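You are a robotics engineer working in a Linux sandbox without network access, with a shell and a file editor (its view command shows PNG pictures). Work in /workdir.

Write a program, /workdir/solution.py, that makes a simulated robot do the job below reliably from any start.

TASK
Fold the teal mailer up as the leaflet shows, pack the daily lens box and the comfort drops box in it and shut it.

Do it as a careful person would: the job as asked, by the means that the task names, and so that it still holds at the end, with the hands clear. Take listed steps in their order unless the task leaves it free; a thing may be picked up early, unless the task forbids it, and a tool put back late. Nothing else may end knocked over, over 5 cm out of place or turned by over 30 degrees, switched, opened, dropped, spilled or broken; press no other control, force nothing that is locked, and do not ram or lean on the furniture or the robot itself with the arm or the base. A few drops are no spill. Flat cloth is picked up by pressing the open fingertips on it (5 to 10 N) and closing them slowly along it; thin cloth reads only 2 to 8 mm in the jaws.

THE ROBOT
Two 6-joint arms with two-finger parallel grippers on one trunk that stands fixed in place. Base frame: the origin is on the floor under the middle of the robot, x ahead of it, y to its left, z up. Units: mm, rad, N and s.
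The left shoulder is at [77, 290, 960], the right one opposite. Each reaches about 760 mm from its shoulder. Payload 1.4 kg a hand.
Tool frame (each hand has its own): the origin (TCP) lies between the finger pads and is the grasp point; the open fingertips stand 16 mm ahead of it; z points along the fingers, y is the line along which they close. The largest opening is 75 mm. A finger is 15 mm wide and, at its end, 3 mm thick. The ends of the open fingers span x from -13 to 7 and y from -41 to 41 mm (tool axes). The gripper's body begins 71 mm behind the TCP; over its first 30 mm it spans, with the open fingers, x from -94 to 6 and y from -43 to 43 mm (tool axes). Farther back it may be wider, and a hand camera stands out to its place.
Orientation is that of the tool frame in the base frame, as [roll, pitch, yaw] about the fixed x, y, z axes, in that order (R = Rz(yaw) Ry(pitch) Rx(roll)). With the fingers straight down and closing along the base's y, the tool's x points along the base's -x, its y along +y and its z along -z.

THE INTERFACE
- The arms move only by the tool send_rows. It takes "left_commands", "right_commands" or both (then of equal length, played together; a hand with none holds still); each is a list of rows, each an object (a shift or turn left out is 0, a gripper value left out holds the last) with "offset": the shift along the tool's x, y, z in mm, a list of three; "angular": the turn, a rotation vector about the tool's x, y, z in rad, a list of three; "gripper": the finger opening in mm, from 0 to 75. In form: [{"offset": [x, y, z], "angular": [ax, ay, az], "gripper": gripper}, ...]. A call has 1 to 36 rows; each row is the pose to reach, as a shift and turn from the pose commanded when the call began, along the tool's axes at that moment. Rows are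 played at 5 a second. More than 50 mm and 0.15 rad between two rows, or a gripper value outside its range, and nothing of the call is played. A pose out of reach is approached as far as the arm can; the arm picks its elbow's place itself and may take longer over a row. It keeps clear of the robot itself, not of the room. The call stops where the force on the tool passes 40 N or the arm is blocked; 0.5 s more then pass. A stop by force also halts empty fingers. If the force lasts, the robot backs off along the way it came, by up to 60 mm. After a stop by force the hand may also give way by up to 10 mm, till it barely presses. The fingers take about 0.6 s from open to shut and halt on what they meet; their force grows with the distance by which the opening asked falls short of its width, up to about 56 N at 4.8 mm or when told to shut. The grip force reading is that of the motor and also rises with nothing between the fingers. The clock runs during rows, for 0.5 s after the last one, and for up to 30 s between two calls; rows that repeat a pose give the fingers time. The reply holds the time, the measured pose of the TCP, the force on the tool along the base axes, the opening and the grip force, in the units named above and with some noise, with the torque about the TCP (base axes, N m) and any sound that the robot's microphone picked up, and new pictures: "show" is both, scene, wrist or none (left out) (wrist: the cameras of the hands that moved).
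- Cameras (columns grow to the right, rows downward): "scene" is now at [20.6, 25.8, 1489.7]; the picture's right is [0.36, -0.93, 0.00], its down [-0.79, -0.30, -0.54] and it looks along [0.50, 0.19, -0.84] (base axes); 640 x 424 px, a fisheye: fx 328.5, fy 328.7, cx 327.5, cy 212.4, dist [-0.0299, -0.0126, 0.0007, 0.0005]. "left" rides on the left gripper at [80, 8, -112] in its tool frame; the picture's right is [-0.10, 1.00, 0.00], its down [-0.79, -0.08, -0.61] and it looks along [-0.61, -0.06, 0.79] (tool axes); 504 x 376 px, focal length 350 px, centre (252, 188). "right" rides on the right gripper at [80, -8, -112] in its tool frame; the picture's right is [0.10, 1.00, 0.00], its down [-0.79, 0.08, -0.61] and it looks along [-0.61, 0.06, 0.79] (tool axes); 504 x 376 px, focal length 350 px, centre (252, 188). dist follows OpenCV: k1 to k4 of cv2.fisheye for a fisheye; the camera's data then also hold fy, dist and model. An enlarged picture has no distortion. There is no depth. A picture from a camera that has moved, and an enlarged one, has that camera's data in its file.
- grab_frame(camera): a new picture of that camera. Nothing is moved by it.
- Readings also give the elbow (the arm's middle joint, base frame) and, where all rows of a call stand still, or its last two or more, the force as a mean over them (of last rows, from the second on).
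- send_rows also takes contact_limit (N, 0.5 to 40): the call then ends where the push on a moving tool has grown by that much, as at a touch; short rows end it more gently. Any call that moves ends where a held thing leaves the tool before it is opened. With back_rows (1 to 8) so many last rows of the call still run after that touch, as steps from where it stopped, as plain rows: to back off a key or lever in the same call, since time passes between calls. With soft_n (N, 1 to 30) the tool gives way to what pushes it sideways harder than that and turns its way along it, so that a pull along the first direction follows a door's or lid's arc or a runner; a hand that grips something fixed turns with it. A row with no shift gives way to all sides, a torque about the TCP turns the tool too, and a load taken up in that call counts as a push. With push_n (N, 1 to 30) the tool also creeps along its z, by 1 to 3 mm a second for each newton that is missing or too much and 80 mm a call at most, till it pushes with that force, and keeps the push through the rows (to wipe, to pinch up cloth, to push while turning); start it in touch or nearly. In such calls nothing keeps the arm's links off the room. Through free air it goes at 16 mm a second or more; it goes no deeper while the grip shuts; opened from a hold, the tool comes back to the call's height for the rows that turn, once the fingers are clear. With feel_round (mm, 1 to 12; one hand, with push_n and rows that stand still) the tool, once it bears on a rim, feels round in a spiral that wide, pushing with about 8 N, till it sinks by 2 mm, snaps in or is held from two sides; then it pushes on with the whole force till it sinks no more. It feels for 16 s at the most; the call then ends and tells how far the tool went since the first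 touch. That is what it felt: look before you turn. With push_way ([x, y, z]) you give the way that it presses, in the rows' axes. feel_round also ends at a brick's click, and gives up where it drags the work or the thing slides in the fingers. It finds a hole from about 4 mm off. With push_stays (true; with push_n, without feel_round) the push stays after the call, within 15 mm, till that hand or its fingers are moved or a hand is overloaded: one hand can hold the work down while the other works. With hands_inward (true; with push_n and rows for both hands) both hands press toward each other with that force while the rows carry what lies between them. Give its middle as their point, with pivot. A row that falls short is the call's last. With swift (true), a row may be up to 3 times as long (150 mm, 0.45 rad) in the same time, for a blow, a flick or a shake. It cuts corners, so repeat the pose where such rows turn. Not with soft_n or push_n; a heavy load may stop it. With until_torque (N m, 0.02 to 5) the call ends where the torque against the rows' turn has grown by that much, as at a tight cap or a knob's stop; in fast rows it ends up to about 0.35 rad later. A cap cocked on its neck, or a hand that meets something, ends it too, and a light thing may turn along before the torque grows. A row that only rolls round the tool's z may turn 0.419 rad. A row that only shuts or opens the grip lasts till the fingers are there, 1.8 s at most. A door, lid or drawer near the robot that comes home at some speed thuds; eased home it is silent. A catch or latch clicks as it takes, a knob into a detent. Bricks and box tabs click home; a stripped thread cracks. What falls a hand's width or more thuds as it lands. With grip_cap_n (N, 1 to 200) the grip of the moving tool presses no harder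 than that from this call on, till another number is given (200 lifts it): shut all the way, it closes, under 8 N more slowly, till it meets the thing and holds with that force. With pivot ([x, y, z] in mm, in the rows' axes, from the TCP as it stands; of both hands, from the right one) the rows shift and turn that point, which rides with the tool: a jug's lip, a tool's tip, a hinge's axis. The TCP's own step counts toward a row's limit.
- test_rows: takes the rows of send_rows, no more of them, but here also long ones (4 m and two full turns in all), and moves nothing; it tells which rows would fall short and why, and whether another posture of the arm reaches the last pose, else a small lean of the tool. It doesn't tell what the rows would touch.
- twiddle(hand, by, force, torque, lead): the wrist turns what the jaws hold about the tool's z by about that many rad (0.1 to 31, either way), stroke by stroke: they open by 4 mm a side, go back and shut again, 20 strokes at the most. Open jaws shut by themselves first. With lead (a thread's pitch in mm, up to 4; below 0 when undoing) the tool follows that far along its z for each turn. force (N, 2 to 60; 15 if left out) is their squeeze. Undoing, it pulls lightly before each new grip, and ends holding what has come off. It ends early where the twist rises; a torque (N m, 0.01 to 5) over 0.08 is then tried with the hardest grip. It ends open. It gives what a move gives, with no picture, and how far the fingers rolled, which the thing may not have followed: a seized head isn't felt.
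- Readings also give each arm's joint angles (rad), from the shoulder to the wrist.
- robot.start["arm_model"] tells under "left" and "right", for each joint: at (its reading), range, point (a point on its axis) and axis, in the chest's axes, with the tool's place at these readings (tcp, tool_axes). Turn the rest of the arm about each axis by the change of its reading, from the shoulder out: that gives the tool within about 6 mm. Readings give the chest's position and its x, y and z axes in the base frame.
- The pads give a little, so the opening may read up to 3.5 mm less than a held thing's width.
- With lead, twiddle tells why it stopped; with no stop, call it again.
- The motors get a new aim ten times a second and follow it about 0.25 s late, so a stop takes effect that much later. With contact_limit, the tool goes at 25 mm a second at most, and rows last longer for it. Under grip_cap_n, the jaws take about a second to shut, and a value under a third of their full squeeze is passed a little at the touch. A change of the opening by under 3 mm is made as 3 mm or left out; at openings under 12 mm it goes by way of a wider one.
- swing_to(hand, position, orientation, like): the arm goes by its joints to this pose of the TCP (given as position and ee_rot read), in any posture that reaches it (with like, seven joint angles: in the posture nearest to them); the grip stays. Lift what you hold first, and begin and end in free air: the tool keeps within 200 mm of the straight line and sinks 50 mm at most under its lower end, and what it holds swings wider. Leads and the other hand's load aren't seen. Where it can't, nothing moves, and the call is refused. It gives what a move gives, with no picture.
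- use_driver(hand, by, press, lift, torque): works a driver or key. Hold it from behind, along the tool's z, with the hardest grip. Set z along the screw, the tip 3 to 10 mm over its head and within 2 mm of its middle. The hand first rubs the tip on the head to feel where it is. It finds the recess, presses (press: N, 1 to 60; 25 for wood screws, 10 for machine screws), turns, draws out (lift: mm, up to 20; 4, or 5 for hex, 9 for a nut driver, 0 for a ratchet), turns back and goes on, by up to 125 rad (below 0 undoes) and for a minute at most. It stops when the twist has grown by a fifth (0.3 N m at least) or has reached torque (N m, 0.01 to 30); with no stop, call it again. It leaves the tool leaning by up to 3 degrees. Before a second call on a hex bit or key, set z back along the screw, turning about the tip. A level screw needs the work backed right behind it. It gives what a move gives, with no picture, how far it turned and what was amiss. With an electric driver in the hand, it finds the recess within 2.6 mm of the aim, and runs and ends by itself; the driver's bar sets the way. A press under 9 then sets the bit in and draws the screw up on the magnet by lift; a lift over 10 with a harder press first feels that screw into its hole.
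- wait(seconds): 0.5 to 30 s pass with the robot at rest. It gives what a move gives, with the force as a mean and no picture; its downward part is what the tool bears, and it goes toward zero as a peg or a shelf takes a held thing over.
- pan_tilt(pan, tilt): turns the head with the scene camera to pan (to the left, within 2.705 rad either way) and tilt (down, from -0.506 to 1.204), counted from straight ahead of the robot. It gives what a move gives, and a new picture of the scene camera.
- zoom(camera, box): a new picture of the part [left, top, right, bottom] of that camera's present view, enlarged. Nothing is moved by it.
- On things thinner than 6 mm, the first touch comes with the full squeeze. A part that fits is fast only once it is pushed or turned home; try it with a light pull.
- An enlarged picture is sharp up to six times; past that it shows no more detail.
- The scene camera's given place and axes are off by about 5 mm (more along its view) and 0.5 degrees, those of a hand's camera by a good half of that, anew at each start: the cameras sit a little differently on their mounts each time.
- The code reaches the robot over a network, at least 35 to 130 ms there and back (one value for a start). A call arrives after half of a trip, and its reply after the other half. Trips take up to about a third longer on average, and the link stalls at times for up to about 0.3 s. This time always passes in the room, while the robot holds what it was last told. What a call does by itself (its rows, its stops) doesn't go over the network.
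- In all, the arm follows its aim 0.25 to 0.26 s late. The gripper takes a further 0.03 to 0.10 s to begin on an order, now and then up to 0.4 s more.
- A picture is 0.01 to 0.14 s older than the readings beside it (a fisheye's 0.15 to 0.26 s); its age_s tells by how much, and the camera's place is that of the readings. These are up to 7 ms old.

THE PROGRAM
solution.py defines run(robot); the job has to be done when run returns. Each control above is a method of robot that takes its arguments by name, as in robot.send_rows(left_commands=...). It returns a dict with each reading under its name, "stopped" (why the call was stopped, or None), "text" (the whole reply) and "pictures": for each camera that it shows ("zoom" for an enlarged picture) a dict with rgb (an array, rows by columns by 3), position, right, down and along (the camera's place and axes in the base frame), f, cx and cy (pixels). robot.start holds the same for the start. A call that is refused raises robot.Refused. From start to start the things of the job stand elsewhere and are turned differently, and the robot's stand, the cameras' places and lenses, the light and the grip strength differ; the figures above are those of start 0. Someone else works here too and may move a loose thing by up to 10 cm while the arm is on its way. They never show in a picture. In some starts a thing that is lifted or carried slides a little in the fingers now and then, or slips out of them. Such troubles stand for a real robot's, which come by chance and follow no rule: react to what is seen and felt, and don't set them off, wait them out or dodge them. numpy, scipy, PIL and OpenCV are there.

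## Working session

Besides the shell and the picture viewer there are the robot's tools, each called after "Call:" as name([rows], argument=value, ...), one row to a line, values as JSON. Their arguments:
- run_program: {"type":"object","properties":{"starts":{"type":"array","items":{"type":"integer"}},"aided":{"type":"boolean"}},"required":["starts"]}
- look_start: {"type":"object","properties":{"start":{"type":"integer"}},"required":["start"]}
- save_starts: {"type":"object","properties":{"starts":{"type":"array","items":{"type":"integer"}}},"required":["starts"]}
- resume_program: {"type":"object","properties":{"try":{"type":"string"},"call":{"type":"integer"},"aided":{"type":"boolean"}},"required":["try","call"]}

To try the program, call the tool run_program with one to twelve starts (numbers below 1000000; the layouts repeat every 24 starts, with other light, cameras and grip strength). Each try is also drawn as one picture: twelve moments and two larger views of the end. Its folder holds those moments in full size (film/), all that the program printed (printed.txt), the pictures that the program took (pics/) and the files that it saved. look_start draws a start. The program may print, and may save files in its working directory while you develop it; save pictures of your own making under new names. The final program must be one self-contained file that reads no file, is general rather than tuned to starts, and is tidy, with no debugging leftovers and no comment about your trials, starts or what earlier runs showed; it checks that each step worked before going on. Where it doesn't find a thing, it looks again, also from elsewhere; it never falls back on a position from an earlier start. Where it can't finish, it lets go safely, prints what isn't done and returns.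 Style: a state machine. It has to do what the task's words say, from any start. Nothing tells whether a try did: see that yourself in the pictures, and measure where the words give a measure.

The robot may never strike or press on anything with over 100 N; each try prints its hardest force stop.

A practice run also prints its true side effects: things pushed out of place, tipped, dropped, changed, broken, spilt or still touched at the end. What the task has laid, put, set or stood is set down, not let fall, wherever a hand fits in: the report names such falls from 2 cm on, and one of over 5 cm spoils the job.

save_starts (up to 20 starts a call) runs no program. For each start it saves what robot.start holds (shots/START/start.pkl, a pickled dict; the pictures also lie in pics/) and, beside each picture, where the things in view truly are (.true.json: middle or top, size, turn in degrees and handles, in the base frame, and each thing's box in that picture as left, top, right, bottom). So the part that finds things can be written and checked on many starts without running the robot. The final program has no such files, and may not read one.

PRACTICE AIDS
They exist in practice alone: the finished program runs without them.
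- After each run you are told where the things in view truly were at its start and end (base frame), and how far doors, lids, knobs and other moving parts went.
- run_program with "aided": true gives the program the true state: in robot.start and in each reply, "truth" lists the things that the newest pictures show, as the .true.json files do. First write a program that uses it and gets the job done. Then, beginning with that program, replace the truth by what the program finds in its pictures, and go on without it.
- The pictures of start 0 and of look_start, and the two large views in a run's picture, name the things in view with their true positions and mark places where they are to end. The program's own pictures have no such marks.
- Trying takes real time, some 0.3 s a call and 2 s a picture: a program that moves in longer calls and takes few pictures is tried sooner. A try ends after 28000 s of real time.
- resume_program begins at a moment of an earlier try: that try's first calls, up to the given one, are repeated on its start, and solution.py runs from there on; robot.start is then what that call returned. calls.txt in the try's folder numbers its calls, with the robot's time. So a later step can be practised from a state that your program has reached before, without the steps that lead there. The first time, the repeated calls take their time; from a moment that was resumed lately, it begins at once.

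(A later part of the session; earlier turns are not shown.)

```bash
cd /workdir && cat src/40_vision.py src/45_things.py src/50_eyes.py
```

```text
# ---------------------------------------------------------------- seeing

MAP_CORNER = np.array([-120, -222])


def panel_map():
    """For each square millimetre of the flat blank, the index of its panel, or -1."""
    labels = np.full((444, 400), -1, np.int16)
    for index, panel in enumerate(PANELS.values()):
        cv2.fillPoly(labels, [np.round((panel.outline - MAP_CORNER) * 16).astype(np.int32)], index, shift=4)
    return labels


PANEL_MAP = panel_map()


def panel_at(points):
    columns, rows = np.clip(np.round(points[..., :2] - MAP_CORNER), 0, (399, 443)).astype(int).T
    return PANEL_MAP[rows, columns].T


def rim_pieces(length=6.0):
    """The panels' rims in short pieces: panel, middle, half its run, the way out, and whether it is a cut edge."""
    pieces = []
    for index, panel in enumerate(PANELS.values()):
        sense = np.sign(cv2.contourArea(panel.outline.astype(np.float32), oriented=True))
        for a, b in zip(panel.outline, np.roll(panel.outline, -1, axis=0)):
            count = max(1, round(np.linalg.norm(b - a) / length))
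            run = np.array([*(b - a) / count, 0])
            out = sense * unit(cross(run, Z))
            for middle in np.array([*a, CARD / 2]) + run * (np.arange(count)[:, None] + 0.5):
                pieces.append((index, middle, run / 2, out, panel_at(middle + 1.2 * out) in (-1, index)))
    return [np.array(column) for column in zip(*pieces)]


RIM_PANEL, RIM_MIDDLE, RIM_RUN, RIM_OUT, RIM_CUT = rim_pieces()


def sample(image, pixels):
    pixels = pixels.astype(np.float32).reshape(len(pixels), -1, 2)
    return cv2.remap(image, pixels, None, cv2.INTER_LINEAR, borderMode=cv2.BORDER_REPLICATE)


def fill(image, polygons, value):
    for polygon in np.round(np.clip(polygons, -4000, 4000) * 16).astype(np.int32):
        cv2.fillPoly(image, [polygon], value, shift=4)


class Picture:
    """A picture without distortion, with its colours taken relative to the grey table."""

    def __init__(self, data, pose):
        self.pose, self.f, self.centre = pose, data['f'], np.array([data['cx'], data['cy']])
        rgb = cv2.GaussianBlur(data['rgb'].astype(np.float32), (0, 0), 0.7)
        self.clear, self.glare = np.ones(rgb.shape[:2], np.float32), rgb.min(2) > 205
        grid = np.mgrid[0:rgb.shape[1]:8, 0:rgb.shape[0]:8].reshape(2, -1).T
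        colours, ahead = rgb[grid[:, 1], grid[:, 0]], self.on_level(grid, TABLE)[:, 0]
        grey = (colours.min(1) > 0.6 * colours.max(1)) & (colours.min(1) > 45) & (ahead > 310) & (ahead < 750)
        self.rgb = rgb / (np.median(colours[grey], axis=0) if grey.sum() > 50 else np.float32(rgb.mean()))
        red, green, blue = cv2.split(self.rgb)
        self.tint = np.minimum(green, 1.1 * blue) - red
        self.teal = np.clip((self.tint - 0.3 * green) / (green + 0.06) / 0.3, -1, 1)       # 0 where it is too dark to tell

    def project(self, points):
        local = self.pose.local(points)
        return self.centre + self.f * local[..., :2] / np.maximum(local[..., 2:], 1)

    def on_level(self, pixels, height):
        """Where the rays through some pixels come to a height."""
        rays = np.append((pixels - self.centre) / self.f, np.ones_like(pixels[..., :1]), axis=-1) @ self.pose.R.T
        return self.pose.p + rays * (height - self.pose.p[2]) / np.minimum(rays[..., 2:], -1e-3)

    def blank_out(self, centres, radii):
        """Marks what some balls may hide."""
        for pixel, depth, radius in zip(self.project(centres), self.pose.local(centres)[:, 2], radii):
            if depth > 2 * radius + 10:
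                cv2.circle(self.clear, pixel.astype(int).tolist(), int(self.f * (radius + 8) / depth), 0, -1)


class Sight:
    """How the mailer would look in a picture: teal but for its cut edges."""

    def __init__(self, mailer, picture):
        self.picture, self.frames = picture, list(mailer.frames().values())
        self.origins, self.axes = (np.array(column) for column in zip(*self.frames))
        self.middle, self.run, self.out, self.normal = (
            np.einsum('nij,nj->ni', self.axes[RIM_PANEL], vectors) for vectors in (RIM_MIDDLE, RIM_RUN, RIM_OUT, RIM_OUT * 0 + Z))
        self.middle += self.origins[RIM_PANEL]

    def in_view(self, points):
        """Which of the points on the rims no other panel hides."""
        eye = self.picture.pose.p
        eyes, rays = ((eye - self.origins)[:, None] @ self.axes), (points - eye) @ self.axes
        share = (CARD / 2 - eyes[..., 2]) / np.where(rays[..., 2] == 0, 1e-9, rays[..., 2])
        panels = np.arange(len(PANELS))[:, None]
        crossed = (panel_at(eyes + rays * share[..., None]) == panels) & (share > 0) & (share < 0.996)
        return ~(crossed & (panels != RIM_PANEL)).any(0)

    def facing(self, directions):
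        return ((self.picture.pose.p - self.middle) * directions).sum(1) > 0

    def image(self):
        image = np.zeros(self.picture.teal.shape, np.float32)
        for frame, panel in zip(self.frames, PANELS.values()):
            faces = [np.insert(panel.outline, 2, level, axis=1) for level in (0, CARD)]
            fill(image, self.picture.project(frame.map(np.array(faces))), 1)
        shown = RIM_CUT & self.facing(self.out) & self.in_view(self.middle)
        sides = [self.middle + along * self.run + up * self.normal for along, up in ((1, 1), (1, -1), (-1, -1), (-1, 1))]
        fill(image, self.picture.project(np.stack(sides, axis=1)[shown]), 0)
        return image

    def borders(self):
        """Where teal should end: panels, places on the flat blank, and the way out of the teal in the picture."""
        image, picture, found = self.image(), self.picture, []
        for face in (1, -1):
            points = self.middle + face * CARD / 2 * self.normal
            pixels = picture.project(points)
            run = picture.project(points + self.run) - pixels
            length = np.linalg.norm(run, axis=1, keepdims=True) + 1e-9
            across = run[:, ::-1] * [1, -1] / length
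            step = sample(image, pixels - 1.8 * across) - sample(image, pixels + 1.8 * across)
            inside = ((pixels > 3) & (pixels < np.array(image.shape[::-1]) - 4)).all(1)
            keep = ((np.abs(step) > 0.6) & (length > 0.7) & (sample(picture.clear, pixels) > 0.99))[:, 0] & inside
            keep &= (self.facing(face * self.normal) | self.facing(self.out)) & self.in_view(points)
            found.append((RIM_PANEL[keep], RIM_MIDDLE[keep] + face * CARD / 2 * Z, (across * np.sign(step))[keep]))
        return [np.concatenate(column) for column in zip(*found)]


def nearest_fall(image, pixels, ways, reach):
    """How far along each way the image falls most steeply, and by how much."""
    offsets = np.arange(-reach - 1, reach + 1.1, 0.5)
    profiles = sample(image, pixels[:, None] + offsets[:, None] * ways[:, None])
    falls, offsets, rows = profiles[:, :-4] - profiles[:, 4:], offsets[2:-2], np.arange(len(pixels))
    best = np.clip(np.argmax(falls * (1 - 0.4 * np.abs(offsets) / reach), axis=1), 1, len(offsets) - 2)
    before, top, after = (falls[rows, best + k] for k in (-1, 0, 1))
    return offsets[best] + 0.5 * np.clip(0.5 * (before - after) / np.minimum(before - 2 * top + after, -1e-3), -1, 1), top


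def locate(mailer, picture, reach, turns):
    """The mailer slid by up to some pixels, and turned by one of some angles, to where it covers most teal."""
    def small(image):
        return cv2.resize(image, None, fx=0.25, fy=0.25, interpolation=cv2.INTER_AREA)

    evidence, choices = np.pad(small(picture.teal * picture.clear), reach // 4), []
    for angle in turns:
        turned = mailer.nudged(np.array([0, 0, 0, 0, 0, angle]))
        _, score, _, place = cv2.minMaxLoc(cv2.matchTemplate(evidence, small(Sight(turned, picture).image()), cv2.TM_CCORR))
        choices.append((score, angle, 4 * (np.array(place) - reach // 4)))
    _, angle, shift = max(choices, key=lambda choice: choice[0])
    middle = np.mean([block[0].p for block in mailer.blocks()], axis=0)
    return mailer.nudged(np.array([*picture.on_level(picture.project(middle) + shift, middle[2]) - middle, 0, 0, angle]))


def scan_creases(mailer, picture, spans):
    """Tries each crease of {name: (least, most)} over its span, in turn, and keeps the angle that fits best."""
    evidence = cv2.GaussianBlur(picture.teal * picture.clear, (0, 0), 1.5) * (800 / picture.f) ** 2
    for name, span in spans.items():
        choices = [mailer.folded({name: angle}) for angle in steps(*span, 3.5)]
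        mailer = max(choices, key=lambda choice, was=mailer.angles[name]: (
            np.vdot(Sight(choice, picture).image(), evidence) - 1.5 * abs(choice.angles[name] - was)))
    return mailer


def refine(mailer, picture, creases, leeway, reaches, sharp=False):
    """Draws the mailer's borders on to the picture's. Returns it, and the share of its borders that were found."""
    change, leeway = np.zeros(6 + len(creases)), np.array([*leeway, *[6.0] * len(creases)])
    for reach in reaches:
        panels, places, ways = Sight(mailer.nudged(change, creases), picture).borders()
        if len(panels) < 20:
            return mailer, 0.0

        def pixels(change):
            origins, axes = (np.array(column)[panels] for column in zip(*mailer.nudged(change, creases).frames().values()))
            return picture.project(origins + np.einsum('nij,nj->ni', axes, places))

        here = pixels(change)
        gaps, falls = nearest_fall(3 * picture.tint if sharp else picture.teal, here, ways, reach)
        slopes = np.column_stack([((pixels(change + 0.1 * e) - here) * ways).sum(1) / 0.1 for e in np.eye(len(change))])
        step, scale = np.zeros(len(change)), max(reach / 4, 0.7)
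        for _ in range(5):
            weights = (falls > 0.25) / (scale ** 2 + (gaps - slopes @ step) ** 2) / 4
            step = np.linalg.solve(slopes.T * weights @ slopes + np.diag(leeway ** -2.0), slopes.T * weights @ gaps - change / leeway ** 2)
        change = change + step
    return mailer.nudged(change, creases), np.mean((falls > 0.25) & (np.abs(gaps - slopes @ step) < 2))


def fit(mailer, picture, spans, leeway):
    """The mailer as a picture shows it, near its given pose and with creases within their spans, and the share found."""
    mailer = locate(mailer, picture, 24, (-3, 0, 3))
    mailer = refine(mailer, picture, [], leeway, (12, 8))[0]
    return refine(scan_creases(mailer, picture, spans), picture, list(spans), leeway, (10, 6, 4, 3, 3))


def fit_lid(mailer, picture):
    """The mailer with its lid and bent tuck as a picture from the side shows them, and the share of its borders found."""
    evidence = picture.teal * picture.clear
    choices = [mailer.folded({'lid': lid, 'tuck': tuck}) for lid, tuck in every(steps(-14, 92, 5.5), steps(40, 115, 12.5))]
    best = max(choices, key=lambda choice: np.vdot(Sight(choice, picture).image(), evidence))
    return refine(best, picture, ['lid', 'tuck'], (6, 6, 5, 1, 1, 2), (12, 8, 6, 4, 3, 3))


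Product = namedtuple('Product', 'name size colour')
LENS = Product('daily lens box', (108, 52, 20), lambda red, green, blue: np.minimum(blue, 2 * red) - green)
DROPS = Product('comfort drops box', (90, 45, 19), lambda red, green, blue: green - np.maximum(red, blue))
PRODUCTS = (LENS, DROPS)


def print_probes(size):
    """Points on a product's coloured print, each with its share of the area as a vector square to the face."""
    length, width, height = size
    points, areas = [], []
    for low, high, normal in (((-0.5, 0.14, 1), (0.5, 0.5, 1), Z), ((-0.5, -0.5, 1), (0.5, -0.46, 1), Z),
                              ((-0.5, -0.5, 0.64), (0.5, -0.5, 1), -Y), ((-0.5, 0.5, 0), (0.5, 0.5, 1), Y),
                              ((-0.5, -0.5, 0), (-0.5, 0.5, 1), -X), ((0.5, -0.5, 0), (0.5, 0.5, 1), X)):
        span = np.subtract(high, low) * size
        counts = np.maximum(np.round(span / 2), 1).astype(int)
        points.append(np.multiply(low, size) + (np.indices(counts).reshape(3, -1).T + 0.5) * span / counts)
        areas.append(np.tile(normal * span[span > 0].prod() / counts.prod(), (counts.prod(), 1)))
    return np.vstack(points), np.vstack(areas)


def find_product(product, picture, level=TABLE, expected=None):
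    """The pose of a product that lies flat at some height, with its x along its length. None if it does not show."""
    vivid = product.colour(*cv2.split(picture.rgb)) / (picture.rgb.max(2) + 0.3)
    lettering = 2 * max(1, round(1.25 * picture.f / max(picture.pose.p[2] - level - product.size[2], 90))) + 1
    evidence = cv2.morphologyEx(np.clip((vivid - 0.08) / 0.08, -1, 1), cv2.MORPH_CLOSE, np.ones((lettering, lettering)))
    evidence = np.where(picture.glare, np.maximum(evidence, 0), evidence) * picture.clear
    points, areas = print_probes(product.size)

    def shown(x):
        pose = flat(*x, level)
        return picture.project(pose.map(points)), np.maximum(areas @ unit(pose.local(picture.pose.p)), 0)

    def cover(x):
        pixels, weights = shown(x)
        return weights @ sample(evidence, pixels)[:, 0]

    def centred(spot, yaw):
        pixels, weights = shown([*spot[:2], yaw])
        return np.array([*(2 * spot - picture.on_level(weights @ pixels / weights.sum(), spot[2]))[:2], yaw])

    _, _, stats, middles = cv2.connectedComponentsWithStats(np.uint8(evidence > 0))
    blobs, marks = (picture.on_level(pixels, level + product.size[2]) for pixels in (
        middles[1:][np.argsort(-stats[1:, cv2.CC_STAT_AREA])[:3]], np.argwhere(evidence > 0)[:, ::-1]))
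    spots = [*blobs, *(marks[near].mean(0) for blob in blobs if (near := np.linalg.norm(marks - blob, axis=1) < 85).any())]
    guesses = sorted((centred(spot, yaw) for spot in spots for yaw in range(0, 360, 10)), key=cover)[-6:]
    guesses += [] if expected is None else [np.array([*expected.p[:2], yaw_of(expected)])]
    best = max((climb(cover, guess, (8, 4, 2, 1, 0.5)) for guess in guesses), key=cover, default=None)
    return flat(*best, level) if best is not None and cover(best) > 0.25 * shown(best)[1].sum() else None


def climb(score, x, strides):
    """The nearest peak of a function, found in ever smaller strides."""
    for stride in strides:
        for _ in range(12):
            best = max([x, *(x + stride * np.eye(len(x))), *(x - stride * np.eye(len(x)))], key=score)
            if best is x:
                break
            x = best
    return x


def find_edge(picture):
    """The table's front edge, where its dark side gives way to its top, with x pointing inward. None if it does not show."""
    across, along = np.arange(205, 360, 0.5), np.arange(-260, 261, 8.0)
    grid = np.stack(np.broadcast_arrays(across[:, None], along, 0), axis=-1)
    light, choices = np.log(picture.rgb.mean(2) + 0.02), []
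    for yaw in steps(-8, 8, 0.25):
        profiles = sample(light, picture.project(on_table(0, 0, yaw).map(grid)))
        rises = np.percentile(profiles[6:] - profiles[:-6], 35, axis=1)
        choices.append((rises.max(), across[np.argmax(rises) + 3], yaw))
    rise, distance, yaw = max(choices)
    return on_table(distance * cosd(yaw), distance * sind(yaw), yaw) if rise > 0.1 else None


def find_clutter(picture):
    """Blocks over everything round the work that is of a warm colour and so is neither table, mailer nor product."""
    cells = np.array(list(every(range(330, 700, 30), range(-660, 661, 30), [TABLE])))
    red, _, blue = sample(cv2.blur(picture.rgb, (9, 9)), picture.project(cells))[:, 0].T
    return [(ORIGIN.shifted(cell + Z * 32), [25, 25, 32]) for cell in cells[red - blue > 0.25 * red + 0.03]]
HEAD_TILT = 1.15
VIEW_RAY = np.array([-0.42, -0.04, 0.91])       # what the left hand's camera sees above the fingers, in tool axes
VIEWS_AN_ARM = 10

# One look at the flat blank from a hand: the joints' readings, and the camera's pose in the blank's frame.
Bearing = namedtuple('Bearing', 'hand joints blank camera')


class Eyes:
    """Takes pictures and places them in the frame in which the hands work."""

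    def __init__(self, rig):
        self.rig, self.robot = rig, rig.robot
        self.scene = self.robot.start['pictures']['scene']
        self.fix = ORIGIN       # takes the scene camera from its given pose to its true one

    def turn_head(self, pan):
        """Looks down at the table, so many degrees to the left."""
        reply = self.rig.take(self.robot.pan_tilt(pan=float(np.radians(pan)), tilt=HEAD_TILT))
        self.scene, self.fix = reply['pictures']['scene'], ORIGIN

    def picture(self, data, pose, masked=True):
        picture = Picture(data, pose)
        for hand in self.rig.hands.values() if masked else ():
            picture.blank_out(*hand.balls(hand.pose(), max(hand.width, 0)))
        return picture

    def from_head(self, points, margin):
        """An enlarged picture of some points and of so many mm round them."""
        scene, local = self.scene, self.fix.then(given_pose(self.scene)).local(np.reshape(points, (-1, 3)))
        sideways = np.linalg.norm(local[:, :2], axis=1, keepdims=True) + 1e-9
        pixels = [scene['cx'], scene['cy']] + scene['f'] * local[:, :2] / sideways * np.arctan2(sideways, local[:, 2:])
        middle = (pixels.min(0) + pixels.max(0)) / 2
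        half = max(np.ptp(pixels, axis=0).max() / 2 + margin * scene['f'] / 750, 54)
        box = np.clip([middle - half, middle + half], 0, scene['rgb'].shape[1::-1])
        data = self.robot.zoom(camera='scene', box=box.ravel().tolist())['pictures']['zoom']
        return self.picture(data, self.fix.then(given_pose(data)))

    def overview(self):
        return self.from_head([(240, -480, TABLE), (240, 480, TABLE), (720, 0, TABLE)], 10)

    def from_hand(self, hand, masked=False):
        data = self.robot.grab_frame(camera=hand.name)['pictures'][hand.name]
        return self.picture(data, hand.pose().then(hand.mount), masked)

    def level(self, seen):
        """Corrects the scene camera so that a pose seen on the table comes to lie on it."""
        self.fix = levelled(seen).then(seen.inverted()).then(self.fix)

    def bearing(self, hand, blank):
        """Finds the flat blank in the picture of a hand that stands still. None if it does not show well."""
        picture, leeway = self.from_hand(hand, masked=True), (25, 25, 20, 4, 4, 4)
        seen = locate(Mailer(blank), picture, 72, (-6, -3, 0, 3, 6))
        seen = refine(seen, picture, [], leeway, (24, 16, 10, 6), sharp=True)[0]
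        seen, share = refine(seen, picture, [], leeway, (4, 3, 3), sharp=True)
        if share > 0.8 and len(Sight(seen, picture).borders()[0]) > 90:
            return Bearing(hand, hand.joints(hand.reading), blank, seen.pose.inverted().then(picture.pose))
        return None

    def calibrate(self, bearings):
        """Finds the joints' offsets, the cameras' mounts and the scene camera's shift that explain the bearings."""
        if min(sum(bearing.hand is hand for bearing in bearings) for hand in self.rig.hands.values()) < 6:
            raise Trouble('the hands\' cameras saw too little of the blank')
        first, centre = {hand: 12 * i for i, hand in enumerate(self.rig.hands.values())}, bearings[0].blank
        spread = np.array([*([0.03] * 6 + [3] * 3 + [0.006] * 3) * 2, 8, 8, 0.6])

        def unpack(x, hand):
            x = x[first[hand]:]
            return x[:6], Pose(x[6:9], rotation(x[9:12])).then(hand.mount)

        def shift(x):
            return centre.then(flat(*x[24:])).then(centre.inverted())

        def misfits(x):
            rows = []
            for hand, q, blank, camera in bearings:
                offsets, mount = unpack(x, hand)
                borne, seen = forward(hand.side, q + offsets + sag(q)), shift(x).then(blank).then(camera).then(mount.inverted())
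                rows.append([*borne.at(TIP) - seen.at(TIP), *200 * rotation_vector(borne.R @ seen.R.T)])
            return np.array(rows)

        x = spread * least_squares(lambda z: np.append(misfits(z * spread), 0.7 * z), np.zeros(27), loss='soft_l1').x
        if np.median(np.linalg.norm(misfits(x)[:, :3], axis=1)) > 3:
            raise Trouble('the views of the blank do not agree')
        for hand in first:
            hand.offsets, hand.mount = unpack(x, hand)
        self.fix = shift(x).then(self.fix)


def viewing(point, axes, distance):
    """The pose of the left hand with these axes whose camera sees a point from so far."""
    return placing(point, axes, np.array([80, 8, -112]) + distance * VIEW_RAY)


def calibration_views(hand, blank):
    """Poses from which a hand sees the flat blank well, with its joints set as differently as can be."""
    side, views = hand.side, []
    for toward, tilt, camera, distance in every((-90, -45, 0, 90, 180), (0, 20, 35, 50), range(60, 241, 30), (280, 380)):
        pose = viewing(np.zeros(3), leaning(toward, tilt, camera), distance)
        steep, pose = (pose.R @ VIEW_RAY)[2] < -0.55, pose.mirrored(side).shifted(blank.at(50, 0, 0))
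        if steep and hand.margin(pose) > 0.15:
            centres, radii = hand.balls(pose, 0)
            low, high = (centres - radii[:, None]).min(0), (centres + radii[:, None]).max(0)
            if low[2] > TABLE + 90 and low[0] > 130 and high[0] < blank.p[0] + 230 and max(-low[1] * side, -high[1] * side) < 330 \
                    and room_round((centres, radii), TRUNK) > 60:
                views.append(hand.joints(pose))
    views, chosen = np.array(views), [0]
    while len(chosen) < min(VIEWS_AN_ARM, len(views)):
        chosen.append(np.argmax(np.linalg.norm(views[:, None] - views[chosen], axis=2).min(1)))
    return [forward(side, q) for q in sorted(views[chosen], key=lambda q: q[5])]
```

```bash
cd /workdir && sed -n 1,345p src/60_job.py
```

```text
# ---------------------------------------------------------------- the job

FRONT_RIM = 117.0   # from the middle of the base to the rim of the flat front wall
BENCH_X = 385.0     # how far ahead of the robot the mailer is best worked on
BENCH_SHIFT = 50.0  # and how far to either side it may be
OVERHANG = 29.0     # how far the blank stands out over the table's edge when it is tipped
LID_REACH = 80.0    # how far from its crease the lid is pushed

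BENCH_TOLERANCES = (16, 20, 6)     # mm along and across, and degrees
EAR_FOLDED = 68.0   # from this angle on, the rising side wall takes an ear along
LATCHED = {'outer': 89.6, 'top': 81.0, 'inner': 98.3, 'front ear': 90.0, 'back ear': 90.0}
SPRUNG = {'outer': 50.0, 'top': 42.0, 'inner': 68.0}     # a rolled wall that is let go without its tabs in their slots

# How far a fit may shift (mm) and turn (degrees) the mailer.
ON_TABLE, TIPPED = (10, 10, 0.5, 0.7, 0.7, 5), (10, 10, 5, 1, 4, 5)

# How the left hand leans (toward, tilt, camera) while it pushes an ear to 0, 40, 80, 115 and 150 degrees.
EAR_LEANS = {'back': ([-89, -88, -55, -42, -34], [57, 58, 62, 62, 60], [153, 161, 182, 184, 178]),
             'front': ([-76, -76, -88, -92, -94], [50, 50, 48, 48, 47], [72, 64, 72, 87, 95])}
# The same for a wing, from -30 degrees on.
WING_LEANS = ([-91, -75, -62, -43, -22, -17], [68, 72, 71, 66, 62, 62], [162, 160, 160, 160, 160, 160])
# The angles of lid and tuck, and how far from its crease the tuck is pushed, on the lid's way down.
LID_WAY = [(10, 68, 25), (26, 66, 28), (34, 68, 37), (38, 92, 37), (42, 116, 37), (46, 118, 37), (58, 118, 36), (67, 108, 30)]
# The tool in a product's frame: off its middle, so that the gripper's body stays over it.
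GRASP = placing(np.array([-17.0, 0, 5]), leaning(0, 0, 180))


def of_side(angles, side):
    return {(name, side): angle for name, angle in angles.items()}


def back_way(angle):
    """Along the back wall from its crease, and square to its inner face, in the mailer's frame."""
    return X * cosd(angle) + Z * sind(angle), Z * cosd(angle) - X * sind(angle)


def front_way(angle):
    """Along the front wall from its crease, and square to its inner face, in the mailer's frame."""
    return Z * sind(angle) - X * cosd(angle), Z * cosd(angle) + X * sind(angle)


def outer_face(name, angles, u, v):
    """Where a place on a panel's outer face is in the mailer's frame at these angles, and which way is inward there."""
    frame = Mailer(ORIGIN, angles).frames()[name]
    return frame.at(u, v, 0), frame.R[:, 2]


def tipped_back(angle):
    """The mailer's frame, in itself, when the base is tipped up about its back crease."""
    return flat(54, 0, 0).then(Pose(np.zeros(3), turn(Y, angle))).then(flat(-54, 0, 0))


def astride_side(u, z, lean):
    """The left hand with the left ears or the whole left wall between its fingers, which point down and to the back."""
    return placing(np.array([u, 85, z]), pointing([sind(lean), 0, -cosd(lean)], Y), (7, 0, 16))


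def across_lid(tilt, lean=42):
    """Tool axes for the left hand closing across the lid's hinge, tilted toward the back and leaning inward."""
    return pointing([sind(tilt) * cosd(lean), -sind(lean), -cosd(tilt) * cosd(lean)], np.array([cosd(tilt), 0, sind(tilt)]))


class Job:
    """The steps of the job, and what is known of the things on the table."""

    def __init__(self, robot):
        self.rig = Rig(robot)
        self.eyes = Eyes(self.rig)
        self.hands = self.rig.hands
        self.mailer = None
        self.edge = self.bench = None   # the table's edge in front of the work, and where the mailer is best worked on
        self.clutter = []
        self.free = []                  # the creases that have been folded and are not held by anything
        self.former = {}                # the angles that the creases last worked on had before
        self.latched = []               # the sides whose walls are held by their tabs
        self.lying = {}                 # the poses of the products on the table
        self.packed = []
        self.carried = None             # the hand that holds a product, and the way back to where it was
        self.tuck_set = False           # whether the tuck has been bent since the lid was last lifted by it
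        self.lid_down = False           # whether the lid has been swung down
        self.lid_home = False           # and whether it was felt to go all the way

    # ------------------------------------------------------------ looking

    def expect(self, angles):
        """Notes where some creases will come to rest if the work on them goes well."""
        self.former.update({name: self.mailer.angles[name] for name in angles if name not in self.former})
        self.free += [name for name in angles if name not in self.free]
        self.mailer = self.mailer.folded(angles)

    def lock(self, angles):
        """Notes that some creases are held at these angles."""
        self.mailer = self.mailer.folded(angles)
        self.free = [name for name in self.free if name not in angles]
        self.former = {name: angle for name, angle in self.former.items() if name not in angles}

    def sightings(self, leeway):
        """Fits of the mailer, first where and as it should be, then as it was before, then anywhere on the table."""
        guesses = [self.mailer]
        if self.former:
            guesses += [self.mailer.folded({name: angle + share * (self.mailer.angles[name] - angle)
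                                            for name, angle in self.former.items()}) for share in (0, 0.5)]
        spans = {}
        for name in sorted(self.free, key=list(PANELS).index):
            angles = [guess.angles[name] for guess in guesses]
            spans[name] = (min(angles) - 21, max(angles) + 21)
        picture = self.eyes.from_head(np.vstack([guess.corners() for guess in guesses]), 35)
        for guess in guesses:
            yield fit(guess, picture, spans, leeway)
        overview = self.eyes.overview()
        for guess in guesses:
            guess = locate(guess, overview, 160, steps(-60, 60, 5))
            yield fit(guess, self.eyes.from_head(guess.corners(), 35), spans, leeway)

    def sight(self, leeway=ON_TABLE):
        """The mailer as the head sees it."""
        best, best_share = None, 0.0
        for seen, share in self.sightings(leeway):
            if share > best_share:
                best, best_share = seen, share
            if share > 0.72:
                break
        if best_share < 0.55:
            raise Trouble('the mailer cannot be made out')
        return best

    def look(self, leeway=ON_TABLE):
        seen = self.sight(leeway)
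        self.mailer, self.former = Mailer(levelled(seen.pose), seen.angles), {}

    def confirm(self):
        """Makes sure, just before a hand touches it, that the mailer is still where it was."""
        seen = self.sight()
        distance, angle = levelled(seen.pose).gap(self.mailer.pose)
        if distance > 6 or angle > 0.05:
            self.mailer = Mailer(levelled(seen.pose), self.mailer.angles)
            raise Trouble('the mailer has been moved')

    def look_at_lid(self):
        """Measures the angles of lid and tuck from the side, as they do not show well from above."""
        for hand in sorted(self.hands.values(), key=lambda hand: hand.side * self.mailer.pose.p[1]):
            with suppress(Trouble):
                self.look()
            self.travel(hand, self.placed(viewing(np.array([-15, 0, 85]), leaning(-90, 32, 90), 360), hand.side), 0)
            self.rig.go({hand: [hand.aim]}, hold=1)
            seen, share = fit_lid(self.mailer, self.eyes.from_hand(hand, masked=True))
            self.park(hand)
            if share > 0.6:
                self.lock({name: seen.angles[name] for name in ('lid', 'tuck')})
                return
        raise Trouble('the lid cannot be made out')

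    def find(self, product):
        """Looks for a product on the table: from the head where it last lay and all over, then from the hands."""
        def pictures():
            if product in self.lying:
                yield self.eyes.from_head(self.lying[product].p, 130)
            yield self.eyes.overview()
            for side in self.hands:
                yield self.eyes.from_head([(250, 100 * side, TABLE), (600, 600 * side, TABLE)], 20)
            for hand in self.hands.values():
                yield self.eyes.from_hand(hand)
            for hand, y in every(self.hands.values(), (400, 120)):
                self.travel(hand, placing(np.array([350, y, TABLE + 190]), leaning(0, 15, 180)).mirrored(hand.side))
                yield self.eyes.from_hand(hand)

        for picture in pictures():
            pose = find_product(product, picture)
            if pose is not None:
                self.lying[product] = pose
                return pose
        raise Trouble(f'the {product.name} is not to be seen')

    def take_stock(self):
        """With the hands out of the way, finds the mailer and the products that are yet to be packed."""
        self.park()
        if self.lid_down:
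            self.look_at_lid()
        self.look()
        for product in PRODUCTS[len(self.packed):]:
            if product is PRODUCTS[len(self.packed)] and len(self.latched) == 2 and self.lies_inside(product):
                self.packed.append(product)
                self.lying.pop(product, None)
                return
            self.find(product)

    def find_blank(self):
        """Searches the table for the flat blank: straight ahead, then with the head turned to either side."""
        for pan in (0, 20, -20):
            self.eyes.turn_head(pan)
            in_sight = Mailer(on_table(450 * cosd(pan), 450 * sind(pan), 0))
            self.mailer = locate(in_sight, self.eyes.overview(), 200, steps(-90, 90, 5))
            with suppress(Trouble):
                return self.sight((20, 20, 8, 0.7, 0.7, 10))
        raise Trouble('the blank is not to be seen')

    def survey(self):
        """Finds the blank, calibrates hands and cameras on it, and finds the table's edge and what lies about."""
        rig, eyes = self.rig, self.eyes
        self.mailer, self.clutter = None, [(on_table(550, 0, 0), [300, 700, 60])]
        for hand in self.hands.values():
            rig.anchor(hand)
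        self.park()
        seen = self.find_blank()
        eyes.level(seen.pose)
        self.mailer, bearings = Mailer(levelled(seen.pose)), []
        behind_blank = (on_table(self.mailer.corners()[:, 0].max() + 60, 0, 0), [50, 700, 300])
        self.clutter.append(behind_blank)
        for hand in self.hands.values():
            for pose in calibration_views(hand, self.mailer.pose):
                self.travel(hand, pose, 0)
                rig.go({hand: [hand.aim]}, hold=1)
                bearings.append(eyes.bearing(hand, self.mailer.pose))
            self.park(hand)
            self.confirm()
        eyes.calibrate([bearing for bearing in bearings if bearing])
        for hand in self.hands.values():
            hand.forget()
            rig.anchor(hand)
        self.look()
        self.clutter = [*find_clutter(eyes.overview()), behind_blank]
        edge = find_edge(eyes.from_head([(220, -260, TABLE), (340, 260, TABLE)], 20))
        if edge is None:
            raise Trouble('the table\'s edge is not to be seen')
        self.edge = edge.shifted(edge.R[:, 1] * (np.clip(self.mailer.pose.p[1], -BENCH_SHIFT, BENCH_SHIFT) - edge.p[1]))
        self.bench = on_table(max(BENCH_X, self.edge.p[0] + 85), self.edge.p[1], 0)

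    # ------------------------------------------------------------ moves that many steps share

    def placed(self, pose, side=1):
        """A pose given in the mailer's frame for its left half, taken to that side in the room."""
        return self.mailer.pose.then(pose.mirrored(side))

    def on_side(self, way, side):
        return Way(self.placed(way.pose, side), way.grip, self.way(way.push * [1, side, 1]))

    def way(self, *direction):
        return self.mailer.pose.R @ np.ravel(direction)

    def roomier_side(self, poses):
        """The side whose hand is freer, of its joints' limits and of the clutter, in the poses that a function gives for it."""
        def freedom(hand, pose):
            eased = hand.relieved(pose)
            if hand.margin(eased) < JOINT_ROOM / 2:
                return -100
            return min(room_round(hand.balls(eased, 75), self.clutter), 35) + 30 * min(hand.margin(eased), 0.3) - 60 * pose.gap(eased)[1]
        return max(self.hands, key=lambda side: min(freedom(self.hands[side], pose) for pose in poses(side)))

    def travel(self, hand, pose, grip=None):
        """Takes a hand to a pose, round all that is known to be on the table."""
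        products = [(pose.shifted(Z * product.size[2] / 2), np.divide(product.size, 2)) for product, pose in self.lying.items()]
        self.rig.travel(hand, pose, self.clutter + products + (self.mailer.blocks() if self.mailer else []), grip)

    def park(self, *hands):
        for hand in hands or self.hands.values():
            if hand.aim.pose.gap(PARKED.mirrored(hand.side))[0] > 10:
                self.travel(hand, PARKED.mirrored(hand.side))
                self.rig.anchor(hand)

    def hover(self, hand, pose, grip, height=22):
        """Brings a hand straight over a pose."""
        self.travel(hand, pose.shifted(Z * height), grip)

    def press(self, poses, newtons):
        """Sets hovering hands {hand: pose} down and presses."""
        self.rig.go({hand: [Way(pose.shifted(Z * 5))] for hand, pose in poses.items()}, pace=12)
        self.rig.settle(*poses, tolerance=1.5)
        self.rig.go({hand: [Way(pose), Way(pose, push=-Z * newtons / 2), Way(pose, push=-Z * newtons)]
                     for hand, pose in poses.items()}, pace=4, hold=1)

    def lift(self, *hands, by=Z * 22):
        self.rig.go({hand: [Way(hand.aim.pose), Way(hand.aim.pose.shifted(by))] for hand in hands}, pace=15)

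    def hold_down(self, hand, pose, grip, newtons):
        self.hover(hand, pose, grip)
        self.confirm()
        self.press({hand: pose}, newtons)

    def pinch(self, hand):
        self.rig.settle(hand)
        self.rig.set_grip(hand, 0)
        self.note('pinched')
        self.check_pinch(hand)

    def check_pinch(self, hand):
        if hand.width < 0.8:
            raise Trouble('there is no card between the fingers')

    def back_off(self):
        """Puts down what is carried, lets go, and draws both hands straight back from wherever they are."""
        rig = self.rig
        for hand in self.hands.values():
            hand.aim = Way(hand.pose())
        if self.carried:
            (hand, way_back), self.carried = self.carried, None
            rig.follow({hand: [Way(pose.shifted(Z * 45 * (pose.p[2] > TABLE + 60))) for pose in way_back]}, pace=15)
        for hand in sorted(self.hands.values(), key=Hand.gripping):
            pose = hand.pose()
            if pose.gap(PARKED.mirrored(hand.side))[0] < 30:
                continue
            rig.follow({hand: [Way(pose)]})
            if hand.gripping():
                rig.set_grip(hand, min(hand.width + 16, 75))
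            for by in (20 * Z - 70 * pose.R[:, 2], 45 * Z - 35 * pose.R[:, 2], 70 * Z):
                if all(rig.can_reach(hand, pose.shifted(by * share)) for share in (0.35, 0.7, 1)):
                    with suppress(Trouble):
                        rig.follow({hand: [Way(pose.shifted(by))]}, pace=12)
                        break

    # ------------------------------------------------------------ placing the blank

    def near(self, goal, along, across, skew):
        """Whether the mailer is within so many mm and degrees of a pose."""
        off = goal.inverted().then(self.mailer.pose)
        return (np.abs([*off.p[:2], yaw_of(off)]) < (along, across, skew)).all()

    def drag(self, goal, *tolerances):
        """Slides the blank to a pose with a fingertip on each side wall, as upright as the arms' reach allows."""
        if self.near(goal, *tolerances):
            return
        aim, beyond = self.mailer.pose, np.zeros(3)
        choices = [touching(np.array([u, 120, CARD]), leaning(0, tilt, 180), -Z) for u, tilt in ((0, 0), (-10, 15), (-25, 25), (-35, 40))]
        spots = {hand: max((choice.mirrored(side) for choice in choices),
                           key=lambda spot: min(0.3, *(hand.margin(pose.then(spot)) for pose in (aim, goal))))
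                 for side, hand in self.hands.items()}
        pulls = {hand: capped(goal.at(spot.at(TIP)) - aim.at(spot.at(TIP)), 2.6) - Z * 8 for hand, spot in spots.items()}
        for hand, spot in spots.items():
            self.hover(hand, aim.then(spot), 0)
        self.confirm()
        self.press({hand: aim.then(spot) for hand, spot in spots.items()}, 8)
        for _ in range(7):
            last, aim = aim, goal.then(flat(*beyond))
            self.mailer = Mailer(goal, self.mailer.angles)
            self.rig.go({hand: [Way(last.toward(aim, share).then(spot), push=pulls[hand]) for share in (0.25, 0.5, 0.75, 1)]
                         for hand, spot in spots.items()}, pace=8, hold=1)
            self.look()
            if self.near(goal, *np.multiply(tolerances, 0.6)):
                break
            short = self.mailer.pose.inverted().then(goal)
            beyond = np.clip(beyond + [*short.p[:2], yaw_of(short)], (-35, -35, -12), (35, 35, 12))
        self.lift(*spots)
        self.look()
        if not self.near(goal, *tolerances):
            raise Trouble('the blank would not slide into place')
```

```bash
cd /workdir && sed -n 346,700p src/60_job.py
```

```text
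    def bring_to_bench(self):
        """Slides the mailer to where both hands reach all round it, by its front wall if that is up."""
        if self.mailer.angles['front'] < 60:
            self.drag(self.bench, *BENCH_TOLERANCES)
            return
        hand = self.hands[1 if self.mailer.pose.p[1] > 0 else -1]
        self.pinch_front(hand)
        self.mailer = Mailer(self.bench, self.mailer.angles)
        self.bear_down(hand)
        self.let_go_front(hand)

    # ------------------------------------------------------------ back wall

    def under_lid(self, side, angle):
        """The hand of that side with its lower finger under the lid, which lies in line with the back wall."""
        along, inward = back_way(angle)
        axes, grip = pointing([0.18, -1, -0.3], -inward), np.interp(angle, [45, 105], [75, 30])
        return self.on_side(Way(placing([54, 54, CARD / 2] + 120 * along - inward * CARD / 2, axes, (7, grip / 2, 16)), grip), side)

    def raise_back_wall(self):
        """Tips the blank over the table's edge to get a finger under the lid, then swings lid and back wall up."""
        self.drag(self.edge.shifted(self.edge.R[:, 0] * (FRONT_RIM - OVERHANG)), 5, 18, 3)
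        side = self.roomier_side(lambda side: [self.under_lid(side, 7).pose.shifted(self.way(-18, 100 * side, 6))])
        rig, worker, helper = self.rig, self.hands[side], self.hands[-side]
        tipper = self.placed(touching(np.array([-109, 25, CARD]), leaning(-140, 27, 105), -Z), -side)
        under = self.under_lid(side, 7).pose
        outside = under.shifted(self.way(-18, 100 * side, 6))
        self.park(worker)
        self.hover(helper, tipper, 0)
        self.hover(worker, outside, 75, 30)
        self.confirm()
        rig.move(helper, tipper.shifted(Z * 4), pace=10)
        rig.settle(helper)
        rig.move(helper, tipper.shifted(-Z * 4), push=-Z * 3, pace=2, hold=1)
        self.note('tipped')
        rig.go({worker: [Way(outside), Way(under)]}, pace=20)
        self.lift(helper, by=Z * 28)
        self.look(TIPPED)
        hold = self.placed(touching(np.array([-15, 30, CARD]), leaning(-32, 37, 105), -Z), -side)
        self.hover(helper, hold, 0)
        self.press({helper: hold}, 15)
        self.expect({'back': 48})
        rig.go({worker: [self.under_lid(side, angle) for angle in steps(7, 105, 5)]}, hold=3)
        self.note('rolled')
        rig.go({worker: [self.under_lid(side, angle) for angle in steps(105, 36, 5)]})
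        rig.move(worker, worker.aim.pose.shifted(self.way(-18, 110 * side, 25)))
        self.lift(helper, by=self.way(-15, 0, 20))

    def behind_lid(self, side, angle):
        """The hand of that side with its fingertips against the outer face of the lid."""
        along, inward = back_way(angle)
        spot = [54, 55, CARD / 2] + np.interp(angle, [45, 100], [115, 145]) * along - inward * CARD / 2
        return self.placed(touching(spot, leaning(-88, 62, -178), inward), side)

    def crease_back_wall(self):
        """Folds the back wall far over, so that it springs back to about upright."""
        start = self.mailer.angles['back'] - 18
        side = self.roomier_side(lambda side: [self.behind_lid(side, start).shifted(self.way(0, 100 * side, 22))])
        rig, worker, holder = self.rig, self.hands[side], self.hands[-side]
        self.hold_down(holder, self.placed(placing(np.array([0, 185, CARD]), leaning(-100, 29, -100)), -side), 75, 16)
        self.travel(worker, self.behind_lid(side, start).shifted(self.way(0, 100 * side, 22)), 0)
        rig.move(worker, self.behind_lid(side, start), pace=25)
        rig.go({worker: [Way(self.behind_lid(side, angle)) for angle in steps(start, 147, 5)]})
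        self.note('over')
        self.expect({'back': 81})
        rig.wait(12)
        rig.go({worker: [Way(self.behind_lid(side, angle)) for angle in steps(147, 68, 5)]})
        rig.move(worker, worker.aim.pose.shifted(self.way(10, 100 * side, 30)))
        self.lift(holder)

    # ------------------------------------------------------------ front wall

    def astride_front(self, side, angle, tip=0.0):
        """The hand of that side with the front wall between its fingers, while the base is tipped back by some degrees."""
        frame = Mailer(tipped_back(tip), {'front': angle}).frames()['front']
        return self.placed(frame.then(placing(np.array([-80, 42, CARD / 2]), pointing([cosd(32), -sind(32), 0], Z))), side)

    def on_back_of_blank(self, side, angle):
        """The hand of that side with its fingertips on the lid, which lies in line with the back wall."""
        along, inward = back_way(angle)
        return self.placed(touching([54, 45, CARD / 2] + 86 * along + inward * CARD / 2, leaning(-50, 35, 120), -inward), side)

    def raise_front_wall(self):
        """Presses the lid down, which lifts the front wall; then takes that and bends it up against the table."""
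        side, tip = (-1 if self.mailer.pose.p[1] > 0 else 1), self.mailer.angles['back']
        rig, worker, helper = self.rig, self.hands[side], self.hands[-side]
        self.park(worker)
        self.hover(helper, self.on_back_of_blank(-side, tip), 0)
        self.confirm()
        rig.go({helper: [Way(self.on_back_of_blank(-side, angle)) for angle in steps(tip, 6, 6)]}, pace=10)
        self.press({helper: self.on_back_of_blank(-side, 0)}, 6)
        self.note('tipped')
        astride = self.astride_front(side, 0, tip)
        blocks = Mailer(self.mailer.pose.then(tipped_back(tip)), self.mailer.angles).blocks()
        rig.travel(worker, astride.shifted(self.way(front_way(tip)[0] * 55)), self.clutter + blocks, 50)
        rig.move(worker, astride, pace=15)
        self.pinch(worker)
        self.lift(helper, by=self.way(0, -60 * side, 120))
        self.expect({'front': 48})
        rig.go({worker: [Way(self.astride_front(side, 92 * share, tip * (1 - share)), push=-Z * 6 * share) for share in steps(0, 1, 0.08)]}, hold=8)
        self.note('bent')
        rig.ease(worker, [Way(self.astride_front(side, angle)) for angle in steps(88, 58, 6)])
        rig.set_grip(worker, 40)
        self.lift(worker, by=self.way(front_way(65)[0] * 55))

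    def outside_front(self, side, angle, push=0.0):
        """The hand of that side astride the front wall, its near finger against the wall's outer face."""
        tilt, lean, grip, depth = (np.interp(angle, [30, 60, 90, 120, 145], row) for row in (
            [30, 28, 20, 15, 10], [25, 30, 34, 36, 36], [75, 75, 50, 30, 30], [18, 18, 14, 10, 9]))
        along, inward = front_way(angle)
        down = X * sind(tilt) - Z * cosd(tilt)
        axes = pointing(down * cosd(lean) - Y * sind(lean), cross(down, Y))
        rim = [-54, 22, CARD / 2] + 62 * along - inward * CARD / 2
        tip = rim + depth * (down if angle < 90 - tilt else -along)
        return self.on_side(Way(placing(tip, axes, (7, -grip / 2, 16)), grip, inward * push), side)

    def crease_front_wall(self):
        """Hooks the raised front wall and folds it far over, so that it springs back to about upright."""
        first = self.mailer.angles['front'] - 10
        side = 1 if self.mailer.pose.p[1] > 0 else -1
        rig, worker, holder = self.rig, self.hands[side], self.hands[-side]
        self.park(worker)
        self.hold_down(holder, self.placed(touching(np.array([17, 36, CARD]), leaning(-110, 39, 75), -Z), -side), 0, 25)
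        hooked = self.outside_front(side, first).pose
        beside = hooked.shifted(self.way(-12, 0, 2))
        self.hover(worker, beside, 75, 35)
        rig.go({worker: [Way(beside), Way(hooked)]}, pace=8)
        self.note('hooked')
        self.expect({'front': 90, ('front ear', 1): -9, ('front ear', -1): -9})
        rig.go({holder: [holder.aim._replace(push=self.way(-3, 0, -25))],
                worker: [self.outside_front(side, angle, min((angle - first) / 5, 4)) for angle in steps(first, first + 25, 5)]})
        rig.strive(worker, [self.outside_front(side, angle, 5) for angle in steps(first + 30, 140, 5)], 13)
        rig.strive(worker, [self.outside_front(side, angle)._replace(push=self.way(2, 0, -9)) for angle in steps(143, 150, 3)], 18)
        self.note('over')
        rig.wait(8)
        rig.ease(worker, [self.outside_front(side, angle) for angle in steps(150, 140, 4)])
        rig.go({worker: [self.outside_front(side, angle) for angle in steps(135, 75, 5)]})
        self.lift(worker, by=self.way(-10, 10 * side, 45))
        self.lift(holder, by=self.way(0, -25 * side, 25))

    # ------------------------------------------------------------ ears

    def behind_ear(self, wall, side, angle, push=0.0):
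        """The hand of that side with its fingertips against the outer face of an ear, low down."""
        axes = leaning(*(np.interp(angle, [0, 40, 80, 115, 150], row) for row in EAR_LEANS[wall]))
        end = 1 if wall == 'back' else -1
        spot, inward = outer_face((wall + ' ear', 1), {(wall + ' ear', 1): max(angle, 0), wall: 82 if end > 0 else 87}, 69.5 * end + 1.5, 119)
        spot = spot + min(angle, 0) * np.array([-0.75 * end, 0, 0]) - Y * np.interp(angle, [-25, 0], [10, 0])
        return self.on_side(Way(touching(spot, axes, inward), 0, inward * push), side)

    def pinch_front(self, hand):
        """Takes the upright front wall from above."""
        astride = self.astride_front(hand.side, min(self.mailer.angles['front'], 88))
        self.travel(hand, astride.shifted(Z * 58), 36)
        self.confirm()
        self.rig.move(hand, astride.shifted(Z * 2), pace=15)
        self.pinch(hand)

    def bear_down(self, hand):
        """Sets the pinched mailer down with its front wall upright, and presses it on the table."""
        upright = self.astride_front(hand.side, 87)
        self.check_pinch(hand)
        self.rig.go({hand: [Way(upright.shifted(Z * 3)), *(Way(upright, push=-Z * newtons) for newtons in (0, 10, 20))]}, pace=12)
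        self.check_pinch(hand)

    def hold_front(self, hand):
        self.pinch_front(hand)
        self.bear_down(hand)
        self.look()

    def let_go_front(self, hand):
        self.rig.go({hand: [Way(hand.aim.pose)]})
        self.rig.set_grip(hand, 30)
        self.lift(hand, by=Z * 58)

    def crease_ears(self, side):
        """Folds both ears of a side far in, so that they spring back to about square."""
        rig, worker, holder = self.rig, self.hands[side], self.hands[-side]
        self.hold_front(holder)
        for wall in ('back', 'front'):
            if self.mailer.angles[wall + ' ear', side] > EAR_FOLDED:
                continue
            first = min(self.mailer.angles[wall + ' ear', side], 0) - 25
            start = self.behind_ear(wall, side, first).pose
            self.travel(worker, start.shifted(self.way(0, 25 * side, 12)), 0)
            rig.move(worker, start, pace=15)
            self.expect({(wall + ' ear', side): 85})
            rig.go({worker: [self.behind_ear(wall, side, angle, np.clip(angle / 10, 0, 1.5)) for angle in steps(first, 20, 8)]})
            rig.strive(worker, [self.behind_ear(wall, side, angle, 2) for angle in steps(28, 152, 8)], 7, stride=3)
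            self.note('over')
            rig.wait(6)
            rig.ease(worker, [self.behind_ear(wall, side, angle) for angle in steps(150, 60, 8)])
            self.lift(worker, by=self.way(-8, 25 * side, 25))
        self.let_go_front(holder)

    # ------------------------------------------------------------ side walls

    def astride_back_ear(self, side, angle):
        """The hand of that side with the back ear alone between its fingers, while the back wall is at this angle."""
        return self.placed(tipped_back(90 - angle).then(astride_side(29, 25, 45)), side)

    def hold_back_ear(self, hand):
        """Takes a back ear and draws it down on the base, which sets the back wall upright."""
        rig, side, first = self.rig, hand.side, self.mailer.angles['back']
        astride = self.astride_back_ear(side, first)
        self.travel(hand, astride.shifted(-60 * astride.R[:, 2]), 36)
        rig.move(hand, astride, pace=15)
        self.pinch(hand)
        self.expect({'back': 90})
        rig.go({hand: [Way(self.astride_back_ear(side, first + share * (91 - first)), push=-Z * 10 * share) for share in steps(0, 1, 0.2)]})
        rig.move(hand, hand.aim.pose, push=-Z * 16, hold=1)

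    def let_go_back_ear(self, hand):
        self.rig.go({hand: [Way(hand.aim.pose)]})
        self.rig.set_grip(hand, 24)
        self.lift(hand, by=self.way(-40, 0, 55))

    def rolling_side(self, side, fold, push=0.0):
        """The hand of that side on a side wall whose three creases are folded by so many degrees in all."""
        inward_lean, forward_lean, u = (np.interp(fold, [20, 50, 90, 120, 200, 250], row) for row in (
            [58, 52, 22, 0, 0, 0], [0, 0, 20, 35, 35, 43], [-30, -30, -22, -14, -12, 12]))
        axes = pointing([np.tan(np.radians(forward_lean)), -np.tan(np.radians(inward_lean)), -1], Y)
        over = max(fold - 90, 0)
        top = min(0.8 * over, 88)
        angles = {('outer', 1): min(fold, 90), ('top', 1): top, ('inner', 1): over - top}
        ramp = 103 - inward_lean
        if fold < ramp:
            rim, inward = outer_face(('inner', 1), angles, u, 218)
            spot = rim - 22 * (Y * cosd(ramp) + Z * sind(ramp))
        else:
            spot, inward = outer_face(('inner', 1), angles, u, np.interp(fold, [50, 100, 150, 195, 245], [196, 196, 180, 180, 203]))
        grip = np.interp(fold, [115, 165], [0, 44]) if fold < 180 else np.interp(fold, [180, 225, 270], [106, 96, 93]) - spot[1]
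        tip = (np.interp(fold, [90, 150], [1.5, 7]), -grip / 2 - np.interp(fold, [150, 210], [2.5, 0]), 16)
        return self.on_side(Way(placing(spot, axes, tip), grip, inward * push), side)

    def round_side(self, side, angle):
        """The hand of that side wide open round a curled side wall, one finger against its outer face."""
        spot, inward = outer_face(('outer', 1), {('outer', 1): angle}, -14, 138)
        axes = pointing([np.interp(angle, [35, 90], [0.3, 0.6]), np.interp(angle, [35, 90], [-1.2, -0.55]), -1], Y)
        return self.on_side(Way(placing(spot, axes, (7, 37.5, 16)), 75, 2 * inward), side)

    def raise_flat_side(self, side):
        """Lifts the mailer to get a fingertip under a flat side wall, sets it down, and raises and curls the wall."""
        rig, worker, holder = self.rig, self.hands[side], self.hands[-side]
        under = self.rolling_side(side, 20).pose
        outside = under.shifted(self.way(0, 40 * side, 8))
        self.pinch_front(holder)
        self.hover(worker, outside, 0)
        raised = holder.aim.pose.shifted(Z * 50) if self.latched else self.astride_front(-side, 72).shifted(Z * 85)
        rig.go({holder: [Way(holder.aim.pose), Way(raised)]}, pace=15)
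        self.check_pinch(holder)
        rig.go({worker: [Way(outside), Way(under)]}, pace=12)
        self.note('under')
        self.bear_down(holder)
        self.look()
        self.expect(of_side(SPRUNG, side))
        rig.strive(worker, [self.rolling_side(side, fold, 2) for fold in steps(20, 90, 5)], 6, stride=4)
        self.note('90')
        rig.strive(worker, [self.rolling_side(side, fold, 5) for fold in steps(96, 180, 7)], 14)
        self.note('180')
        return 187

    def raise_curled_side(self, side):
        """Pushes a side wall that has sprung back upright again, and gets a fingertip on its inner half."""
        rig, worker = self.rig, self.hands[side]
        self.hold_front(self.hands[-side])
        first = self.mailer.angles['outer', side] - 10
        start = self.round_side(side, first).pose
        self.travel(worker, start.shifted(-45 * start.R[:, 2]), 75)
        rig.move(worker, start, pace=12)
        self.note('round')
        rig.strive(worker, [self.round_side(side, angle) for angle in steps(first, 90, 5)], 6, stride=4)
        self.note('90')
        rig.go({worker: [self.rolling_side(side, 195)]}, pace=6)
        self.note('195')
        return 200

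    def seat_tabs(self, hand):
        """Squeezes a rolled wall until its tabs are over their slots, then leans the gripper's body on its top."""
        def astride(*place):
            return self.placed(astride_side(*place), hand.side)

        rig, tabs = self.rig, 2 * len(self.latched) + 2
        for z in (14, 12, 10):
            rig.move(hand, astride(16, z, 43), 30, pace=4)
            rig.set_grip(hand, 0)
            rig.wait(1)
            self.note('shut')
            if hand.width < 11:
                break
        rig.set_grip(hand, 0, newtons=10)
        rig.go({hand: [Way(astride(18, 17, 47)), Way(astride(21, 21, 52))]}, pace=2, hold=1)
        for z in steps(20, 8, 1.2):
            if rig.clicks >= tabs or hand.force[2] > 31 or not rig.follow({hand: [Way(astride(21, z, 52), push=-Z * 8)]}, hold=2):
                break
        self.note('pressed')
        rig.move(hand, astride(21, 20, 52))
        rig.set_grip(hand, 30)
        return rig.clicks >= tabs

    def roll_side_wall(self, side):
        """Raises a side wall, rolls its inner half over the ears and squeezes its tabs into their slots."""
        rig, worker, holder, angles = self.rig, self.hands[side], self.hands[-side], self.mailer.angles
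        begun = self.raise_curled_side(side) if angles['top', side] + angles['inner', side] > 45 else self.raise_flat_side(side)
        let_go = self.let_go_front if self.latched else self.let_go_back_ear
        if not self.latched:
            self.expect({('outer', side): 90, ('top', side): 65, ('inner', side): begun - 160})
            self.let_go_front(holder)
            self.look()
            self.hold_back_ear(holder)
            self.note('held')
            self.look()
            self.expect(of_side(SPRUNG, side))
        rig.strive(worker, [self.rolling_side(side, fold)._replace(push=-Z * 6) for fold in steps(begun, 215, 7)], 14)
        self.note('215')
        rig.ease(worker, [self.rolling_side(side, fold) for fold in steps(222, 250, 7)])
        self.note('250')
        if self.seat_tabs(worker):
            self.latched.append(side)
            self.lock(of_side(LATCHED, side))
        self.lift(worker, by=self.way(-45, 0, 65))
        let_go(holder)
        if len(self.latched) == 2:
            self.lock({'front': 90, 'back': 91})
```

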